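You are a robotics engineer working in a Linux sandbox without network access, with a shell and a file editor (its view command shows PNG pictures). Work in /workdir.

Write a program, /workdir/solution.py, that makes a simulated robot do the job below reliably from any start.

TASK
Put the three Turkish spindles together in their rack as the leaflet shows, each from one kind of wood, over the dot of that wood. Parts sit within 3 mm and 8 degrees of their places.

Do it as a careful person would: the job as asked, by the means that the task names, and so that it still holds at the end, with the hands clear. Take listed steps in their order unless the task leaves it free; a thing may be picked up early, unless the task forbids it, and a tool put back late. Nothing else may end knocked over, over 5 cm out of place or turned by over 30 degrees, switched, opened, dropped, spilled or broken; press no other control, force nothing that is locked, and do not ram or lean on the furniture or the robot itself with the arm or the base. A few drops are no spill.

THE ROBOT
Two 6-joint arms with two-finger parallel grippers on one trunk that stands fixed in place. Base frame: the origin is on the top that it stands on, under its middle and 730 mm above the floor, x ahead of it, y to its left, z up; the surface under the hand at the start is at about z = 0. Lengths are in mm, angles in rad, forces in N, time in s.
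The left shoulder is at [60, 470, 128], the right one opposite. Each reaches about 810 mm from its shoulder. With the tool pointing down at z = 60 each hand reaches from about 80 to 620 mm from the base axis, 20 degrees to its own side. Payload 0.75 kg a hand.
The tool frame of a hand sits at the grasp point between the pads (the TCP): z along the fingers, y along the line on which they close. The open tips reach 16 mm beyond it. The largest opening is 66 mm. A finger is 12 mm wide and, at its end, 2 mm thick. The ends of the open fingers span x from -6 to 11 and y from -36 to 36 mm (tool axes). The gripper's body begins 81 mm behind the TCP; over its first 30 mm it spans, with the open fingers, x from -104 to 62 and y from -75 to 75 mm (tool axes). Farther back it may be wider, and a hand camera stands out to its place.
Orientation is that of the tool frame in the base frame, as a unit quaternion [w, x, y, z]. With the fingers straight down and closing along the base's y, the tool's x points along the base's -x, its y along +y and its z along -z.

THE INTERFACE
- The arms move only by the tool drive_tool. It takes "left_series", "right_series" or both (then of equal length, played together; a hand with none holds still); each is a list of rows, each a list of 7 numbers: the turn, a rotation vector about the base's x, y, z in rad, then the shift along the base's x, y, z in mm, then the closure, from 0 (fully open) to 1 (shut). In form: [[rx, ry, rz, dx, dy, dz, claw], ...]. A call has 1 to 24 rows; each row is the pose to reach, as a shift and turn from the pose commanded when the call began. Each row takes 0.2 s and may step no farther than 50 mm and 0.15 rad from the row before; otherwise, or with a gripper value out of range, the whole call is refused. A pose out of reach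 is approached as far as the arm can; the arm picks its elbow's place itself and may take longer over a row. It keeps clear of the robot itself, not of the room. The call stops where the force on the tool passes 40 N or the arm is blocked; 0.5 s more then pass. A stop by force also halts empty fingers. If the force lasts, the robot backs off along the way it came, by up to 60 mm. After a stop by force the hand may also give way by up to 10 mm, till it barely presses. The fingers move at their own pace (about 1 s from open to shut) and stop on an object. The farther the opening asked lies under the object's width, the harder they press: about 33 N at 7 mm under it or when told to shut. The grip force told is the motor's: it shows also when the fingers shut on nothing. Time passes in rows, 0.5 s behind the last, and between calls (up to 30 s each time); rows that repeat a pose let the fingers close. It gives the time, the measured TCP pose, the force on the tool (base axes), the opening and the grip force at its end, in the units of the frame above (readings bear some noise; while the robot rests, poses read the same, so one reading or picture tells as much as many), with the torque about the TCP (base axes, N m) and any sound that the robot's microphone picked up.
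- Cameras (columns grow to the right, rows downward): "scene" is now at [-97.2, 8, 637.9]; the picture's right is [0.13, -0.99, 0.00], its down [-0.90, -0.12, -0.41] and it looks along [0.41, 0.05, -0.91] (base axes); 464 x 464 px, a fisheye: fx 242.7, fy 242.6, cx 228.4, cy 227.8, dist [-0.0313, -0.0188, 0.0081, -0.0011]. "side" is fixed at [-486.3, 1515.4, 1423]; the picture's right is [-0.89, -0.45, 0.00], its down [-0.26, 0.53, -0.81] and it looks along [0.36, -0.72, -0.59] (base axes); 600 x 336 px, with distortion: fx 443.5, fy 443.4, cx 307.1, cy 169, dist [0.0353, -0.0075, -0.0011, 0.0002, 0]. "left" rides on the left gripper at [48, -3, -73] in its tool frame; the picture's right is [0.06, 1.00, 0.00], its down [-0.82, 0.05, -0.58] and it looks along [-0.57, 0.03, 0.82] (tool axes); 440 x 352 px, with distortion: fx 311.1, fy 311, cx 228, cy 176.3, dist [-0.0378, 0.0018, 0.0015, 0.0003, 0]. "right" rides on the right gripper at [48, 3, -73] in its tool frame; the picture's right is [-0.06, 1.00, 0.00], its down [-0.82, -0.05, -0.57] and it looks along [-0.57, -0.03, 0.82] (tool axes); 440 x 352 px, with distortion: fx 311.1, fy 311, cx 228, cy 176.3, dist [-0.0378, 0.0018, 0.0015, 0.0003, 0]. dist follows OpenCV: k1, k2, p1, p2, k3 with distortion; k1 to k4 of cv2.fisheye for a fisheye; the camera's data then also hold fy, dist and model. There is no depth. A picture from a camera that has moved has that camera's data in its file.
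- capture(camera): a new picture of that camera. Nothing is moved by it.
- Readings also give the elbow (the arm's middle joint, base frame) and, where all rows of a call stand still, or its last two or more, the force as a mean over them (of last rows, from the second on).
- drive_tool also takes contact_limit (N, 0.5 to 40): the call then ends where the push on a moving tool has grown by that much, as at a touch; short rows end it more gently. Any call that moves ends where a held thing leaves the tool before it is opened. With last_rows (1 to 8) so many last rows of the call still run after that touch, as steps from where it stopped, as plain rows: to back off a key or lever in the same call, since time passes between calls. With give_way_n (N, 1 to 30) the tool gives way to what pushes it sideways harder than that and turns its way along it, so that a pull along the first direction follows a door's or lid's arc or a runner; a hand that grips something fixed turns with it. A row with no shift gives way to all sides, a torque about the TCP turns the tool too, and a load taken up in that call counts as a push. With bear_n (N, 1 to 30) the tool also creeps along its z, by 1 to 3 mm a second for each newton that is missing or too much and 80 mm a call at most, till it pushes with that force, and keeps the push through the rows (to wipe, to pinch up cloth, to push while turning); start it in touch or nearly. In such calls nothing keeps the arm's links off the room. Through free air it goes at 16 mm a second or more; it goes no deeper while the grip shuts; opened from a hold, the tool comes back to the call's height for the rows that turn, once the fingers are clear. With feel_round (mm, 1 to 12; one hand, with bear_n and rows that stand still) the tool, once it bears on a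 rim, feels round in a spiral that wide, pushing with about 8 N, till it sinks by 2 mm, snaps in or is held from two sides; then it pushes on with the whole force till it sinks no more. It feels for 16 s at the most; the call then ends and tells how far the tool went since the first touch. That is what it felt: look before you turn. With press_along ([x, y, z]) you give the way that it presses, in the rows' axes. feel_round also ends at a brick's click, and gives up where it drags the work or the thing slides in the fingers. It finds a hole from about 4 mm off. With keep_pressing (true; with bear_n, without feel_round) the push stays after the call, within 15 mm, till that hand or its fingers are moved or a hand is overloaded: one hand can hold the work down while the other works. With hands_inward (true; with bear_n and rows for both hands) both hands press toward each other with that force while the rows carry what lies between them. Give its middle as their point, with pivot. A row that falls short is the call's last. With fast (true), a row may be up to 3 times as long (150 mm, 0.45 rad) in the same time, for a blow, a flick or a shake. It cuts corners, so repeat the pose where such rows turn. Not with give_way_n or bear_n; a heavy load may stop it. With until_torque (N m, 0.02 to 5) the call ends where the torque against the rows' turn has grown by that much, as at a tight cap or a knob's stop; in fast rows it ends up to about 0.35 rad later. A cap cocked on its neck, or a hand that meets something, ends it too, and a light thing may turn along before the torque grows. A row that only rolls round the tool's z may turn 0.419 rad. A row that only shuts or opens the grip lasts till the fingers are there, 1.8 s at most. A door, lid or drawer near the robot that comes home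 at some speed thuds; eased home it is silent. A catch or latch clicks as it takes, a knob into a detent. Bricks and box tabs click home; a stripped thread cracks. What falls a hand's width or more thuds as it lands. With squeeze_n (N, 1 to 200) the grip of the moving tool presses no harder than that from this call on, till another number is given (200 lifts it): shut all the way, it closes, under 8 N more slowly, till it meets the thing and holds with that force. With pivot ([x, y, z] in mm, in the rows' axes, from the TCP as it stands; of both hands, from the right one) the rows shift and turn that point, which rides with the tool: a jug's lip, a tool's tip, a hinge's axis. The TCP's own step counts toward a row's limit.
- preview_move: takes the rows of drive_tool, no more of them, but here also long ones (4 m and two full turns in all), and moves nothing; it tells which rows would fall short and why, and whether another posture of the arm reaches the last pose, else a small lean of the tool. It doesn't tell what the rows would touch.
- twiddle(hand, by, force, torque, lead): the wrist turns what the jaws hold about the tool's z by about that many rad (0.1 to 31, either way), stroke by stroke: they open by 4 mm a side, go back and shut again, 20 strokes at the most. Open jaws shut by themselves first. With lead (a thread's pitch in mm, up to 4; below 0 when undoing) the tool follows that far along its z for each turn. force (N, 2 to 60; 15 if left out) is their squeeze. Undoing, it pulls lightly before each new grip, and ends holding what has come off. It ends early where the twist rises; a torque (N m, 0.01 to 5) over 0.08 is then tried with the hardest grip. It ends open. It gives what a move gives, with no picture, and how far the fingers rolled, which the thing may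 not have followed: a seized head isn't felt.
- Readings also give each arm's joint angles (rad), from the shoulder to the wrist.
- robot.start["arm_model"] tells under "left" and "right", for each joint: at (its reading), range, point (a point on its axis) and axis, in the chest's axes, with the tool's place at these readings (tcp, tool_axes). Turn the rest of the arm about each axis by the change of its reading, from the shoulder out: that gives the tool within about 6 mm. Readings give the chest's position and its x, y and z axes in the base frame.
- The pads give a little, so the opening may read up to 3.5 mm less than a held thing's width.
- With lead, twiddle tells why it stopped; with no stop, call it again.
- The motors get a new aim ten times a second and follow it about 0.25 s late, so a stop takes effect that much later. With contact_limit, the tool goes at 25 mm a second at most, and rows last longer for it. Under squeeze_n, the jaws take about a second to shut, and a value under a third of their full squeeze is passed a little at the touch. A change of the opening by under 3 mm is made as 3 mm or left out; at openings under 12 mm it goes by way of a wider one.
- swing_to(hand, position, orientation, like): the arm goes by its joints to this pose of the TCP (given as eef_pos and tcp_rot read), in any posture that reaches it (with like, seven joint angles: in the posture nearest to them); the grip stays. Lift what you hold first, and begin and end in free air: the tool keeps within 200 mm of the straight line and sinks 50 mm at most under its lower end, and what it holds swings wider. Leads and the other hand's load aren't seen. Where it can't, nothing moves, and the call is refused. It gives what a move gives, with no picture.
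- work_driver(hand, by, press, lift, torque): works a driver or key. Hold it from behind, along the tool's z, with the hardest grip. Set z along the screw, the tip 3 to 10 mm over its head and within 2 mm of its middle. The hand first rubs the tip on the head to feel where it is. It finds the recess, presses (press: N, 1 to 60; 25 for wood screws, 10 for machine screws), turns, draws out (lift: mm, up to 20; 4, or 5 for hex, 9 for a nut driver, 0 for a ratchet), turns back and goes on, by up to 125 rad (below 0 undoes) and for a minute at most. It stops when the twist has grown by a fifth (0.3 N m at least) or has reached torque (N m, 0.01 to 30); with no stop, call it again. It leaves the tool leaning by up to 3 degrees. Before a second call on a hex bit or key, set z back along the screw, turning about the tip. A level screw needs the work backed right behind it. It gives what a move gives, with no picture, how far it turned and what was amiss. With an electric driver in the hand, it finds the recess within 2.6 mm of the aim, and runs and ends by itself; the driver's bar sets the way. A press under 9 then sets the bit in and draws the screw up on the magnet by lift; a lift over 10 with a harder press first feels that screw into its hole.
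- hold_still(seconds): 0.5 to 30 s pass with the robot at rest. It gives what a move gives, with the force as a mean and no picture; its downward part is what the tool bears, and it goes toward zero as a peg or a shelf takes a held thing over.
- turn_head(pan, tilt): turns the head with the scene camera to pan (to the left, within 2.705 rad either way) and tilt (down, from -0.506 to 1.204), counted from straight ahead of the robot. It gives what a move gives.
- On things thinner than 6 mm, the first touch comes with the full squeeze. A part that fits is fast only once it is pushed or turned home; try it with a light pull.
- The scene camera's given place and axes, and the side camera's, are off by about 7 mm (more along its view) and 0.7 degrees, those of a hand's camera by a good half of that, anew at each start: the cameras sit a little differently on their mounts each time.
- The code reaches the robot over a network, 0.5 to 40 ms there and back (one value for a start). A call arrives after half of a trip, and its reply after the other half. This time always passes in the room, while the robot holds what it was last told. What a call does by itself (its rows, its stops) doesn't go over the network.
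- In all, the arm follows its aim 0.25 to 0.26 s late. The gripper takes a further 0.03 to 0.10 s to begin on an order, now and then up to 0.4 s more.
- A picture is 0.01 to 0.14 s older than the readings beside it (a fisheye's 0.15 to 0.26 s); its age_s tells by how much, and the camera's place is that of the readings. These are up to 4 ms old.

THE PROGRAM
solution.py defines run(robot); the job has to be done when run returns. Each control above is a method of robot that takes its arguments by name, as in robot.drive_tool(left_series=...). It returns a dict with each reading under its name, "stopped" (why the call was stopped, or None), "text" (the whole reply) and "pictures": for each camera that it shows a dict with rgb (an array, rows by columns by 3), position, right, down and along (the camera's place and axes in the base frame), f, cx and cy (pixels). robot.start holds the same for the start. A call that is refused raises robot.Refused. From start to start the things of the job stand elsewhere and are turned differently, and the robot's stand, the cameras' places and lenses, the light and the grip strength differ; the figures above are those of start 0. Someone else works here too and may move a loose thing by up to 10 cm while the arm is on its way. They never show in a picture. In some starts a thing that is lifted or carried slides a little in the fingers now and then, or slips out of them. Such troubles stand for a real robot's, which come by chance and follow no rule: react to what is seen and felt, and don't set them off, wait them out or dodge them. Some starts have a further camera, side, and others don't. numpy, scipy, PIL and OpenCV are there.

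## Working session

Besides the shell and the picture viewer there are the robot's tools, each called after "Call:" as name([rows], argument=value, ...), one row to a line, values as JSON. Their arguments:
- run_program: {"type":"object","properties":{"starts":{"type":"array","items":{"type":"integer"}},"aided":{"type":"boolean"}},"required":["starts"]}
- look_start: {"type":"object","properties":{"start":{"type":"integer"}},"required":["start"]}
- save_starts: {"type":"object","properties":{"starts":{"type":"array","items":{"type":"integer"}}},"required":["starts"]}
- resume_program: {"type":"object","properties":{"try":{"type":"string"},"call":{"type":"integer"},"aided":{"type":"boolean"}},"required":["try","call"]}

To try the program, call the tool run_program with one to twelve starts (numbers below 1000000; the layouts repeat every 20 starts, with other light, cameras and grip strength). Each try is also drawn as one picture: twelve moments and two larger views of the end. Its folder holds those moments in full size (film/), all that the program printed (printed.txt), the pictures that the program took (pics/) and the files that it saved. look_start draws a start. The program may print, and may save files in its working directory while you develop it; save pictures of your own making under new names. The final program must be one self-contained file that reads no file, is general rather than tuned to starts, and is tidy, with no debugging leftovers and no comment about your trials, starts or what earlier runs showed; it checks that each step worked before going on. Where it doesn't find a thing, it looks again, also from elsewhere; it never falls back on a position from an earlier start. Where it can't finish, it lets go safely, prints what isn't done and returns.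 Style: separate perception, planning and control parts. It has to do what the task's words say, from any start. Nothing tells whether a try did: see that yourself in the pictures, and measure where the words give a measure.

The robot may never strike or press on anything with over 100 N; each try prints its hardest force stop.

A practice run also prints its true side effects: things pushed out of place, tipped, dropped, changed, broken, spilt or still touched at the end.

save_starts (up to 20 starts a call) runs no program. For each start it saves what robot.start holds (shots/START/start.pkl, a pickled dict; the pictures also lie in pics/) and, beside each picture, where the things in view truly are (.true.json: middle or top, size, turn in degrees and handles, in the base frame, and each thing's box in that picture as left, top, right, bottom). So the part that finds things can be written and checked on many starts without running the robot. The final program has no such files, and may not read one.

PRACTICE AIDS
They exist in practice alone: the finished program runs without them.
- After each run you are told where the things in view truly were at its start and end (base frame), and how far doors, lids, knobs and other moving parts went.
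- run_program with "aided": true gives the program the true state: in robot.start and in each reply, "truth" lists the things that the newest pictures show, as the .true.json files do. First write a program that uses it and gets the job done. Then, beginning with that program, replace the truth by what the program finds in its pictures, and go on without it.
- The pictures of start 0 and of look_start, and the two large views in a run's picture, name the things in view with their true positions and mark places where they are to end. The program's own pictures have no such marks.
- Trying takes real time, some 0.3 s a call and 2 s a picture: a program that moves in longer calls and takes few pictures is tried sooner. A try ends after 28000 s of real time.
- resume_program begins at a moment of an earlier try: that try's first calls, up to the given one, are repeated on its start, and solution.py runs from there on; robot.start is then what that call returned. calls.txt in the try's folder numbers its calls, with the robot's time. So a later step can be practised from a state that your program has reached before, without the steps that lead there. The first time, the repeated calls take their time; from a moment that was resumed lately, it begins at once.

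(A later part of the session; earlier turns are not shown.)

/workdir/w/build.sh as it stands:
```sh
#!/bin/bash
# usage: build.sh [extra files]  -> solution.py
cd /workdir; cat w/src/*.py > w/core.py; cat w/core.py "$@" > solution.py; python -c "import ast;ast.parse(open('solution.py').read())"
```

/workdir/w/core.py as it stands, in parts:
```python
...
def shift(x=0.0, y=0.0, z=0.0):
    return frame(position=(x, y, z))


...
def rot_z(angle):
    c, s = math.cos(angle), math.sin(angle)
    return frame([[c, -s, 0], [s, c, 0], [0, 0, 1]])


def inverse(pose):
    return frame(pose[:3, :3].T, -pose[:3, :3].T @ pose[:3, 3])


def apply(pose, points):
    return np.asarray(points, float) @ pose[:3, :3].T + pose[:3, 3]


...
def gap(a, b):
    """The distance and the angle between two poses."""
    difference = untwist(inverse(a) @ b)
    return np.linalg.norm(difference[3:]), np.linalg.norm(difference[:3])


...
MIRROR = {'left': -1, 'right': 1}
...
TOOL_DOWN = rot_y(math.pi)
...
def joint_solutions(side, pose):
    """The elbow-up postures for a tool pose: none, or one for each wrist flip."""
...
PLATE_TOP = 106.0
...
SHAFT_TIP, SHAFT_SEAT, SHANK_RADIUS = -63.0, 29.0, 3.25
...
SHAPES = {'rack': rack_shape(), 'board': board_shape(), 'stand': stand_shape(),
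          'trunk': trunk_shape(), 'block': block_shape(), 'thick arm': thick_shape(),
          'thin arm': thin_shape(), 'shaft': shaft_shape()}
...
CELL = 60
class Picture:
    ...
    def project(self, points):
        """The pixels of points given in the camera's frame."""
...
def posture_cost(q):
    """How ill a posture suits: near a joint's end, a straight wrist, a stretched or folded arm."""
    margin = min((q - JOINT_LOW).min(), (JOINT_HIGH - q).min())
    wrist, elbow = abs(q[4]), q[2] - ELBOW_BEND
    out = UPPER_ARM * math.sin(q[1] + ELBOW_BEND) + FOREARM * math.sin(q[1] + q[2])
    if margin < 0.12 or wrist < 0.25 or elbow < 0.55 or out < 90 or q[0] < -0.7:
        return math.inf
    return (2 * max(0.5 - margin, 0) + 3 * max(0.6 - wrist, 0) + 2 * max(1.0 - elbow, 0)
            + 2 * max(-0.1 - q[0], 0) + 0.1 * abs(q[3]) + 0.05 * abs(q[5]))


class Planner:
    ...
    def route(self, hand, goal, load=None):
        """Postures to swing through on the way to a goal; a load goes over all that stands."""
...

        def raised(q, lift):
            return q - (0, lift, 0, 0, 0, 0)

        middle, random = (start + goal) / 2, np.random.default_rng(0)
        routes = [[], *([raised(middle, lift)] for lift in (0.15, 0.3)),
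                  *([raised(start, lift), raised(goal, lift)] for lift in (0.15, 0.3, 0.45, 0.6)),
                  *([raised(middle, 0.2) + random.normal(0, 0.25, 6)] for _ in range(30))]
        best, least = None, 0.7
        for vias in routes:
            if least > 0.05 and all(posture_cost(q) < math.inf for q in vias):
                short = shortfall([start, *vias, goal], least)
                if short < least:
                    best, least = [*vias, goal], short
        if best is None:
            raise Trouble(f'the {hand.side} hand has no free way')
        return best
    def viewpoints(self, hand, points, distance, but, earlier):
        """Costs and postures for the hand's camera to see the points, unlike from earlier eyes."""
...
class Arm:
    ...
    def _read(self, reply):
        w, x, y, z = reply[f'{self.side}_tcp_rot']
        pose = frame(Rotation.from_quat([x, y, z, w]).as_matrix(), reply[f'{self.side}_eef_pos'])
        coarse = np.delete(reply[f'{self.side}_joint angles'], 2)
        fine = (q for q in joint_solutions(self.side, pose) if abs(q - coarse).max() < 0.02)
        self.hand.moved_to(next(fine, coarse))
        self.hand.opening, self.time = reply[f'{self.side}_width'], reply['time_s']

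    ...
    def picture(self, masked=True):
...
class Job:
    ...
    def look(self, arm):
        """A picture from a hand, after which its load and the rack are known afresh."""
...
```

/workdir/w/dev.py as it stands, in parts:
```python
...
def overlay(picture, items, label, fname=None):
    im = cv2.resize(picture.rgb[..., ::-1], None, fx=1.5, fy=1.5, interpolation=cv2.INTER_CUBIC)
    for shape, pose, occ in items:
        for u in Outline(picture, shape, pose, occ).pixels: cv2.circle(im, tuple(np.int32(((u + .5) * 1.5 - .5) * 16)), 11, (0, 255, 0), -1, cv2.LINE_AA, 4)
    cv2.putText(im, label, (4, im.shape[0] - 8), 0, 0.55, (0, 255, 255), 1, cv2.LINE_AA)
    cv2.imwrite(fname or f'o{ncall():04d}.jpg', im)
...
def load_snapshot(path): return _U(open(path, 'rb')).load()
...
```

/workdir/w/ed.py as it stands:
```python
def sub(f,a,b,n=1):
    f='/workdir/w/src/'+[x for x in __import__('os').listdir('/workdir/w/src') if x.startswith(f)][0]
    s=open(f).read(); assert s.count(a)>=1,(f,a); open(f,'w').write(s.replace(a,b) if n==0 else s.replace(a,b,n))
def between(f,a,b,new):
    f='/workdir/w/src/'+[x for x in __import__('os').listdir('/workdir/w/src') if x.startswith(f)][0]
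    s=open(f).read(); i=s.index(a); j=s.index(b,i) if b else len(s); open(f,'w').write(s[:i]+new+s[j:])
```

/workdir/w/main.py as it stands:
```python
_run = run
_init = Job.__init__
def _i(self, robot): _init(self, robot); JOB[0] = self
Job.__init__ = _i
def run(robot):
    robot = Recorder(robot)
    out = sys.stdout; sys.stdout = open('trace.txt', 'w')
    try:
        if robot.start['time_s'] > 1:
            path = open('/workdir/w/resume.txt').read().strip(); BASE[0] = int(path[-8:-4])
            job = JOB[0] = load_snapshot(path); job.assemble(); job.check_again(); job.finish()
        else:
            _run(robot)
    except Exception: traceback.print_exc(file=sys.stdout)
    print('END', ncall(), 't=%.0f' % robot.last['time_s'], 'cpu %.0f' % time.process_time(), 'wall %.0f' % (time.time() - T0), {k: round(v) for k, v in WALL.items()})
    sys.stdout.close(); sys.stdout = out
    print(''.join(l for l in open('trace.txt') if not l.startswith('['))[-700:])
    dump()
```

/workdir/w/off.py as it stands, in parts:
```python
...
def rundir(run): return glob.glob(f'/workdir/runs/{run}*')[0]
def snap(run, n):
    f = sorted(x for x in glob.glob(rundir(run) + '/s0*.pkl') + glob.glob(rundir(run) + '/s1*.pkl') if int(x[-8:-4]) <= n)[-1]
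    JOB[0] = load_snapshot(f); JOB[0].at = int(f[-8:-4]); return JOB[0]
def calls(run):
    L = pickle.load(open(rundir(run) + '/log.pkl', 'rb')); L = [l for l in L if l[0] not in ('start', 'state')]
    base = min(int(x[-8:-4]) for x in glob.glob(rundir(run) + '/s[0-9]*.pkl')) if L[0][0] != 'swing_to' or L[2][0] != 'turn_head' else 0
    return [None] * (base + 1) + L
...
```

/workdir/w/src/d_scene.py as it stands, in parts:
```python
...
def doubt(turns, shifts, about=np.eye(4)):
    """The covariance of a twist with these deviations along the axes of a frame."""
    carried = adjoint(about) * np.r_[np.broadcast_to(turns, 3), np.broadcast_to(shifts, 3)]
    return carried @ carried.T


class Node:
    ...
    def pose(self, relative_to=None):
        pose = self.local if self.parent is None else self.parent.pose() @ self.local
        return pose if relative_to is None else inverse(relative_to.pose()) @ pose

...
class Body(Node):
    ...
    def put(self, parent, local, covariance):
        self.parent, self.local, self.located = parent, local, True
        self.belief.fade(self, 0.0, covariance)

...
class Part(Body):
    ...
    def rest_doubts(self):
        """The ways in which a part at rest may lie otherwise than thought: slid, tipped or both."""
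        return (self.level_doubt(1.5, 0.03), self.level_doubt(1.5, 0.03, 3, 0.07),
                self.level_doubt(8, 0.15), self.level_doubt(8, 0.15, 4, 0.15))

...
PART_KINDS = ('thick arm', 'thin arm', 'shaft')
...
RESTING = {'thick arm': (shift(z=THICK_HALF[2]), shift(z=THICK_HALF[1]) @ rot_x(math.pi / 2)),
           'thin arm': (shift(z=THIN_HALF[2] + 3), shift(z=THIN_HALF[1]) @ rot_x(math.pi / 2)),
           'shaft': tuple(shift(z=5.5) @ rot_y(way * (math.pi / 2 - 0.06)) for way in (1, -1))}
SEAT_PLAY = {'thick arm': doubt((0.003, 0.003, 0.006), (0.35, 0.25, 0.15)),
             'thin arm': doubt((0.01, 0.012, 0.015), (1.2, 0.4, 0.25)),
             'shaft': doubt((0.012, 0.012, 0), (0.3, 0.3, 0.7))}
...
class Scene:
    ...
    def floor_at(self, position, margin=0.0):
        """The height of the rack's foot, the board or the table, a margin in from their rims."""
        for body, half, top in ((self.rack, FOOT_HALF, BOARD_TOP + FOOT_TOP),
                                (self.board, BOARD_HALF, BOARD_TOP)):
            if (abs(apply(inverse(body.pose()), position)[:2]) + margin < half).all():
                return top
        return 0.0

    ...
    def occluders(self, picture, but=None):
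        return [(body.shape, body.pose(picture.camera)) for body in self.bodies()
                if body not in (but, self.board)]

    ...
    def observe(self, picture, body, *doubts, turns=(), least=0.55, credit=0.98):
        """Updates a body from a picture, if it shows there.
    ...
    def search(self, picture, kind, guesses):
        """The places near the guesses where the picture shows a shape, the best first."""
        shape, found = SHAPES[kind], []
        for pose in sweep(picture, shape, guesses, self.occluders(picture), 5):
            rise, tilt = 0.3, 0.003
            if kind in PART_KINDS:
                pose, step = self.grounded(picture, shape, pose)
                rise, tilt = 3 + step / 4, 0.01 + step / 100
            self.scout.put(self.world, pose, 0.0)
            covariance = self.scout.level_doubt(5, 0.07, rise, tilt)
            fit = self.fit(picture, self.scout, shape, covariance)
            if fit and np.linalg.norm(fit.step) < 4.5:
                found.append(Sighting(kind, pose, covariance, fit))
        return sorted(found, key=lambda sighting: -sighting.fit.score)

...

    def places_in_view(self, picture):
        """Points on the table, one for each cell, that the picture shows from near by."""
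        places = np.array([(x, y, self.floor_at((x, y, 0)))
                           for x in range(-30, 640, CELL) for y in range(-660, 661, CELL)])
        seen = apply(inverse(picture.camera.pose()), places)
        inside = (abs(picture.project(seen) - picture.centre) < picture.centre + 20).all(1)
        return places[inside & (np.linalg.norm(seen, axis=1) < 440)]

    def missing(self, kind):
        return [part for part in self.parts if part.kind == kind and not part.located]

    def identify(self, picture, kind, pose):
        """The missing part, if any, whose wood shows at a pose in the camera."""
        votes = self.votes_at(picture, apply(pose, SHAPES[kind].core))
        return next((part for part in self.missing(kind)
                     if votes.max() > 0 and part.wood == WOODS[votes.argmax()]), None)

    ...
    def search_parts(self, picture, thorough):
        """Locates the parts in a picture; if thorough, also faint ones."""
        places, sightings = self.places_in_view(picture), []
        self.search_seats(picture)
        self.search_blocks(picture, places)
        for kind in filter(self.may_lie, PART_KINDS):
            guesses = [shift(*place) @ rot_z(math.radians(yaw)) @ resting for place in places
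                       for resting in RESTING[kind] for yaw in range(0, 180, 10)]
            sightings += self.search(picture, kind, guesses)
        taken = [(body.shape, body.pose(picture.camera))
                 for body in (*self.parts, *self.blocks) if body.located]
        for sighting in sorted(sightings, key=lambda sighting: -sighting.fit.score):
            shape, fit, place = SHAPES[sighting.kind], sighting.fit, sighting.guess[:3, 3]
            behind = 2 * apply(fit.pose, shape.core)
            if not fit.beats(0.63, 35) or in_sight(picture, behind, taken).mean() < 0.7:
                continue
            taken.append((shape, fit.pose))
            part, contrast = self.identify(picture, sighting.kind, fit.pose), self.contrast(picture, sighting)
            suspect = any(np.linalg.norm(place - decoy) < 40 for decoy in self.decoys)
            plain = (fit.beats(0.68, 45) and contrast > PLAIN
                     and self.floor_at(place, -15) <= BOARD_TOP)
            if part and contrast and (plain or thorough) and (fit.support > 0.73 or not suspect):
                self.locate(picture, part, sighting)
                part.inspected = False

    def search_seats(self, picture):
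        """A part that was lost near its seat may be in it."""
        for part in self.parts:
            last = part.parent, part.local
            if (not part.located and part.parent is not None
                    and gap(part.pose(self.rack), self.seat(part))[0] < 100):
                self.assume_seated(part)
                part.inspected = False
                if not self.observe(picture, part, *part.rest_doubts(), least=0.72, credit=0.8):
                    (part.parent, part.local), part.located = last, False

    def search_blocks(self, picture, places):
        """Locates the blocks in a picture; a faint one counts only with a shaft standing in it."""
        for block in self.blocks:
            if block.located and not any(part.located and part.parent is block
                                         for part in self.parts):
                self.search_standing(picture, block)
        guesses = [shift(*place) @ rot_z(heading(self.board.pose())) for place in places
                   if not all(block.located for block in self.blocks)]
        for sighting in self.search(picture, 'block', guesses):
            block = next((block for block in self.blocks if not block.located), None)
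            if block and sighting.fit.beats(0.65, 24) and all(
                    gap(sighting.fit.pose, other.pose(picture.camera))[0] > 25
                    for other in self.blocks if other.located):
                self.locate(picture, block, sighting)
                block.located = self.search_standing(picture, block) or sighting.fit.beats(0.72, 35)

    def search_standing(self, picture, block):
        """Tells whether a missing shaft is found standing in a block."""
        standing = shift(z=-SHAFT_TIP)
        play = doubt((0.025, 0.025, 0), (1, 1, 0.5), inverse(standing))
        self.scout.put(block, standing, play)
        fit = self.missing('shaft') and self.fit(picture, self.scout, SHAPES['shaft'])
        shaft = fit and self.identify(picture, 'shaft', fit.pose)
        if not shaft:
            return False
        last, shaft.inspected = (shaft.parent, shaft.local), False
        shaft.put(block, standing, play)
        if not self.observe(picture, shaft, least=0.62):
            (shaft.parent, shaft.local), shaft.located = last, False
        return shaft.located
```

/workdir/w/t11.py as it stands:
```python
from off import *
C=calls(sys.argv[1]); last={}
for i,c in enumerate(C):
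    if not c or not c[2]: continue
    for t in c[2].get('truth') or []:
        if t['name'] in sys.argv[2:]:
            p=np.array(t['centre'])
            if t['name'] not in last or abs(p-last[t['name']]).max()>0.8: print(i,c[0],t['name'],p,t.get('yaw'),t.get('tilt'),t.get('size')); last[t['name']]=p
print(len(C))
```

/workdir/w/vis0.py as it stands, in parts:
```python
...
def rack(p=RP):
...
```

```bash
cd /workdir/w; sed -n 186,214p ../runs/018_start134/trace.txt | cut -c1-130; echo ...; sed -n 296,335p ../runs/018_start134/trace.txt | cut -c1-130
```

```text
[320] PLAN walnut thin arm left direct cost 0.73 [ 1.46  0.5   1.58 -0.1   1.07 -0.17]
[322]    grip 30.0 29.9
[327]    settled 1.75
[328]   obs walnut thin arm FAILED n 102
Note: the walnut thin arm has been moved.
[329]    push2 miss [ 0.3 -0.7  0.7] [-2. -1. -4.] F [-0.1, 1.3, -2.9]
[329] INSPECT walnut thin arm t=551 cpu=213
[334]   obs rack sup 0.86 n 39 step 0.7 err [12.9  0.2 -0.5] tilt 0/0
[334]   obs walnut thin arm FAILED n 109
[340]    grip 66.0 66.0
[341]   obs walnut thin arm FAILED n 118
Note: the walnut thin arm is not where it was.
[341] SEARCH t=567 cpu=215
[343]   obs rack sup 0.81 n 68 step 0.9 err [12.9  0.2 -0.5] tilt 0/0
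[343] located walnut thin arm [115. -78.   5.] up [ 0. -0.  1.] sup 0.80 n 57 err [13.1  0.9  1.4] tilt 0/0
[343] INSPECT walnut thin arm t=568 cpu=217
[346]   obs walnut thin arm sup 0.82 n 108 step 1.1 err [12.6  0.1  0.1] tilt 0/0
[349]   obs walnut thin arm sup 0.67 n 116 step 1.2 err [12.5  0.1 -0.3] tilt 0/0
[349] PICK walnut thin arm t=579 cpu=219
[349] PLAN walnut thin arm left direct cost 1.84 [ 1.49  0.52  1.57 -0.    0.72 -0.29]
[351]    grip 30.0 29.9
[354]    settled 0.52
[355]   obs walnut thin arm sup 0.77 n 90 step 0.8 err [12.5 -0.  -0.2] tilt 0/0
[356]    settled 0.70
[357]   obs walnut thin arm sup 0.80 n 109 step 1.6 err [12.5  0.  -0.2] tilt 0/0
Note: the left arm was stopped: out of reach.
[359]    push3 miss [-1.1  1.2 -2.8] [14.  4.  4.] F [0.4, 0.5, -8.9]
[359] INSPECT walnut thin arm t=597 cpu=220
[362]   obs walnut thin arm sup 0.83 n 107 step 1.1 err [12.5  0.1 -0.1] tilt 1/0
...
[447]   obs walnut thick arm sup 0.76 n 63 step 0.9 err [13.4  0.5  0. ] tilt 0/0
[447]   obs walnut thin arm sup 0.73 n 39 step 0.6 err [13.2  0.1  0. ] tilt 0/0
[452]    settled 1.15
[453]   obs walnut shaft sup 0.74 n 46 step 1.3 err [13.8  1.7 -1.6] tilt 0/1
[453]   obs rack sup 0.64 n 85 step 0.7 err [13.   0.3 -0.5] tilt 0/0
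[453]   obs walnut thick arm sup 0.78 n 55 step 0.9 err [13.4  0.5  0. ] tilt 0/0
[453]   obs walnut thin arm sup 0.71 n 38 step 0.7 err [13.2  0.1  0. ] tilt 0/0
[458]    settled 1.60
[459]    push miss [-1.4  0.6 -2.1] [-3.  8. -1.] F [0.7, 3.2, 5.5]
[460]    push miss [-1.2  0.5 -0.5] [1. 8. 1.] F [1.8, 4.9, 6.8]
[461]    push miss [-1.   0.1 -1.9] [-1.  7.  3.] F [0.9, 4.1, 6.0]
[462]    push miss [-0.2 -0.3 -0.4] [-4.  5. -1.] F [0.0, 0.2, 4.7]
[463]    push miss [-0.2 -0.6 -2.3] [-8.  4.  0.] F [0.1, 3.4, 5.0]
[464]    push miss [ 0.1 -0.8 -2.2] [-8.  4. -1.] F [0.2, 2.4, 4.8]
[465]    push miss [-0.3 -0.9 -2.4] [-6.  7. -4.] F [-0.3, 3.0, 5.6]
[466]    push miss [-0.6 -1.1 -3.2] [-8.  6. -2.] F [1.5, 2.7, 5.3]
[467]    push10 miss [-0.  -0.1 -3.4] [-8.  8. -1.] F [4.6, 15.7, -2.5]
[468]    push10 miss [ 0.5 -0.  -2.7] [-4.  7. -1.] F [4.2, 15.7, -4.8]
[469]    push10 miss [ 0.   0.2 -3.8] [-8.  5.  1.] F [5.1, 13.8, -2.8]
[469]   home walnut shaft False beside 0.2 short 37.9
Note: the walnut shaft does not go in.
[470]    push2 miss [0.4 0.  3.2] [ 4. -2. -3.] F [-3.6, -22.2, -6.3]
[470] INSPECT walnut thin arm t=766 cpu=231
[471] REFUSED swing_to it found no way there; nothing moved
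[472] REFUSED swing_to it found no way there; nothing moved
[475] REFUSED swing_to it found no way there; nothing moved
[480]   obs rack sup 0.76 n 310 step 0.8 err [13.   0.3 -0.5] tilt 0/0
[480]   obs walnut thin arm sup 0.80 n 75 step 1.9 err [13.1  0.1 -0. ] tilt 0/0
[483]   obs rack sup 0.78 n 299 step 1.0 err [13.   0.3 -0.5] tilt 0/0
[483]   obs walnut thin arm sup 0.81 n 69 step 1.2 err [13.1  0.1 -0. ] tilt 0/0
[483]   misfit walnut thin arm 0.32
[483] PUT_IN right t=778 cpu=233
[486] REFUSED swing_to it found no way there; nothing moved
[487] REFUSED swing_to it found no way there; nothing moved
[490] REFUSED swing_to it found no way there; nothing moved
[493]   obs walnut shaft sup 0.76 n 46 step 1.5 err [14.2  0.6 -1.4] tilt 0/0
[493]   obs rack sup 0.70 n 96 step 1.0 err [13.   0.3 -0.5] tilt 0/0
[493]   obs walnut thick arm sup 0.76 n 59 step 3.4 err [13.2  0.4  0.1] tilt 0/0
[493]   obs walnut thin arm sup 0.68 n 43 step 0.8 err [13.1  0.1  0. ] tilt 0/0
[494]    settled 1.47
```

```bash
cd /workdir/w; cat > e2.py <<'EOF'
import sys; sys.path.insert(0,'/workdir/w')
from ed import *
sub('d',"self.seat(part))[0] < 100):","self.seat(part))[0] < 160):")
sub('d','''            if kind in PART_KINDS:
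                pose, step''','''            if pose[2, 3] > PLATE_TOP:
                rise, tilt = 6, 0.12
            elif kind in PART_KINDS:
                pose, step''')
between('d','    def places_in_view(','    def missing(','''    def places_in_view(self, picture, on_rack=False):
        """Points on the table or on the rack, one for each cell, that a picture shows from near."""
        places = np.array([(x, y, self.floor_at((x, y, 0)))
                           for x in range(-30, 640, CELL) for y in range(-660, 661, CELL)])
        if on_rack:
            places = apply(self.rack.pose(), [(0, y, PLATE_TOP + z) for z in (0, 10, 20)
                                              for y in range(-150, 151, CELL)])
        seen = apply(inverse(picture.camera.pose()), places)
        inside = (abs(picture.project(seen) - picture.centre) < picture.centre + 20).all(1)
        return places[inside & (np.linalg.norm(seen, axis=1) < 440)]

''')
between('d','        places, sightings = self.places_in_view(picture), []','        taken = [','''        regions = [self.places_in_view(picture), self.places_in_view(picture, on_rack=True)]
        self.search_seats(picture)
        self.search_blocks(picture, regions[0])
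        sightings = []
        for kind, places in itertools.product(filter(self.may_lie, PART_KINDS), regions[:1 + thorough]):
            guesses = [shift(*place) @ rot_z(math.radians(yaw)) @ resting for place in places
                       for resting in RESTING[kind] for yaw in range(0, 180, 10)]
            sightings += self.search(picture, kind, guesses)
''')
between('d','    def search_standing(','','''    def search_standing(self, picture, block):
        """Tells whether a missing shaft is found in a block, upright or stuck askew."""
        for height, lean, rise, least in ((0, 0.025, 0.5, 0.62), (18, 0.15, 10, 0.72)):
            standing = shift(z=height - SHAFT_TIP)
            play = doubt((lean, lean, 0), (1, 1, rise), inverse(standing) @ shift(z=2 * height))
            self.scout.put(block, standing, play)
            fit = self.missing('shaft') and self.fit(picture, self.scout, SHAPES['shaft'])
            if shaft := fit and self.identify(picture, 'shaft', fit.pose):
                if self.confirm(picture, shaft, block, standing, play, least=least):
                    return True
        return False
''')
between('d','    def search_seats(','    def search_blocks(','''    def confirm(self, picture, part, parent, local, covariance, *doubts, **demands):
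        """Locates a missing part at a pose if the picture bears that out."""
        last, part.inspected = (part.parent, part.local), False
        part.put(parent, local, covariance)
        if not self.observe(picture, part, *doubts, **demands):
            (part.parent, part.local), part.located = last, False
        return part.located

    def search_seats(self, picture):
        """A part that was lost near its seat may be in it."""
        for part in self.parts:
            seat = self.seat(part)
            if not part.located and part.parent and gap(part.pose(self.rack), seat)[0] < 160:
                self.confirm(picture, part, self.rack, seat, SEAT_PLAY[part.kind],
                             *part.rest_doubts(), least=0.72, credit=0.8)

''')
sub('e',"or out < 90 or q[0] < -0.7:","or out < 90 or not -0.7 < q[0] < 2.0:")
between('e','        def raised(q, lift):','        best, least = None, 0.7','''        def raised(q, lift, stretch=0.0):
            return q + (0, stretch - lift, -1.2 * stretch, 0, 0.2 * stretch, 0)

        middle, random = (start + goal) / 2, np.random.default_rng(0)
        detours = ((0.15, 0), (0.3, 0), (0.45, 0), (0.6, 0), (0, 0.3), (0.15, 0.5))
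        routes = [[], *([raised(middle, lift)] for lift in (0.15, 0.3)),
                  *([raised(start, *detour), raised(goal, *detour)] for detour in detours),
                  *([raised(middle, 0.2) + random.normal(0, 0.25, 6)] for _ in range(30))]
''')
EOF
python e2.py; ./build.sh w/dev.py w/main.py; cat > routes.py <<'EOF'
from off import *
import collections
rng=np.random.default_rng(int(sys.argv[1])); st=collections.Counter()
for run in sys.argv[2:]:
    fs=sorted(glob.glob(rundir(run)+'/s0*.pkl')); job=load_snapshot(fs[2]); pl=job.planner; sc=job.scene; board=sc.board.pose()
    patch = np.array([(x, y, 20) for x in (-60, 0, 60) for y in (-60, 0, 60)])
    aims=[apply(board,(x,y,0)) for x in (-310,-190,0,160,290) for y in range(-525,526,150)]
    for side,hand in sc.hands.items():
        park=joint_solutions(side,shift(260,-440*MIRROR[side],300)@TOOL_DOWN)[0]; Q=[]
        for aim in aims:
            hand.joints.readings=park
            for far in (0,50,100):
                o=pl.viewpoints(hand,aim+patch,310+far,None,[rng.normal(size=3)*300+aim+(0,0,300)])
                if o: Q+= [q for c,q in sorted(o,key=lambda x:x[0])[:2]]; break
            else: st['no view',side]+=1
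        for q in Q:
            for goal in (park,Q[rng.integers(len(Q))]):
                hand.joints.readings=q
                try: pl.route(hand,goal); st['ok']+=1
                except Trouble: st['fail',goal is park]+=1; print(run,side,q,goal)
print(st)
EOF
(timeout 500 python routes.py 0 018_start131 018_start134 > b0.txt 2>&1 &) ; timeout 500 python routes.py 1 018_start133 018_start140 > b1.txt 2>&1; sleep 20; tail -n 12 b0.txt b1.txt
```

```text
==> b0.txt <==
Counter({'ok': 468, ('no view', 'right'): 20, ('no view', 'left'): 13})

==> b1.txt <==
Counter({'ok': 462, ('no view', 'left'): 18, ('no view', 'right'): 15})
```

```bash
cd /workdir/w; cat > research.py <<'EOF'
"""research.py RUN lo hi thorough: feeds the logged pictures to search_parts"""
from off import *
run,lo,hi,th=sys.argv[1],int(sys.argv[2]),int(sys.argv[3]),int(sys.argv[4])
job=snap(run,lo); C=calls(run); sc=job.scene; print('from',job.at,'missing',[str(p) for p in sc.parts if not p.located])
TR={}
for i in range(1,hi):
    n,k,r=C[i]
    for t in (r or {}).get('truth') or []: TR[t['name']]=t
    if r is None or i<=job.at: continue
    if n!='capture':
        for a in job.arms.values(): a._read(r)
        continue
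    if k['camera']=='scene': continue
    arm=job.arms[k['camera']]
    class R: capture=staticmethod(lambda camera: r)
    arm.robot=R; t0=time.process_time()
    missing=[p for p in sc.parts if not p.located]
    pic=job.look(arm); sc.search_parts(pic,bool(th))
    print(i,'%.1fs'%(time.process_time()-t0),[(str(p),p.pose()[:3,3].round(0),p.pose()[2,:3].round(2),np.round(TR[str(p)]['centre']) if str(p) in TR else None) for p in missing if p.located])
    if any(p.located for p in missing): overlay(pic,[(p.shape,p.pose(pic.camera),sc.occluders(pic,p)) for p in missing if p.located],str(i),f'r{run[-3:]}_{i}.jpg')
    if all(p.located for p in sc.parts): break
EOF
grep -n "FORCED\|SEARCH" ../runs/018_start139/trace.txt | head -5; python research.py 018_start131 457 500 1; python research.py 018_start140 534 560 1
```

```text
18:[39] SEARCH t=42 cpu=6
83:[133] FORCED DROP walnut thick arm [298. 146. 205.]
89:[139] SEARCH t=251 cpu=115
189:[317] SEARCH t=620 cpu=303
319:[534] FORCED DROP padauk thick arm [306.  26. 146.]
from 457 missing ['padauk shaft']
461 0.7s [('padauk shaft', array([ 402., -337.,   92.]), array([0.14, 0.17, 0.97]), array([ 397., -333.,   96.]))]
from 534 missing ['padauk shaft']
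537 3.9s []
542 0.7s [('padauk shaft', array([319.,  20., 106.]), array([0., 0., 1.]), array([315.,  21., 106.]))]
```

```bash
cd /workdir/w; python research.py 018_start139 139 200 1; python t11.py 018_start139 'walnut thick arm' | uniq -f4 | tail -3
```

```text
from 139 missing ['walnut thick arm']
143 4.0s [('walnut thick arm', array([321., 144., 136.]), array([-0.06,  1.  , -0.  ]), array([331., 141., 137.]))]
134 drive_tool walnut thick arm [308. 141. 204.] 90.0 5 [96.0, 22.0, 20.0]
135 drive_tool walnut thick arm [331. 141. 137.] 79.0 90 [96.0, 22.0, 20.0]
3060
```

```bash
cd /workdir/w; ./build.sh w/dev.py w/drops.py w/main.py; cp core.py core019.py
```

```text
(no output)
```

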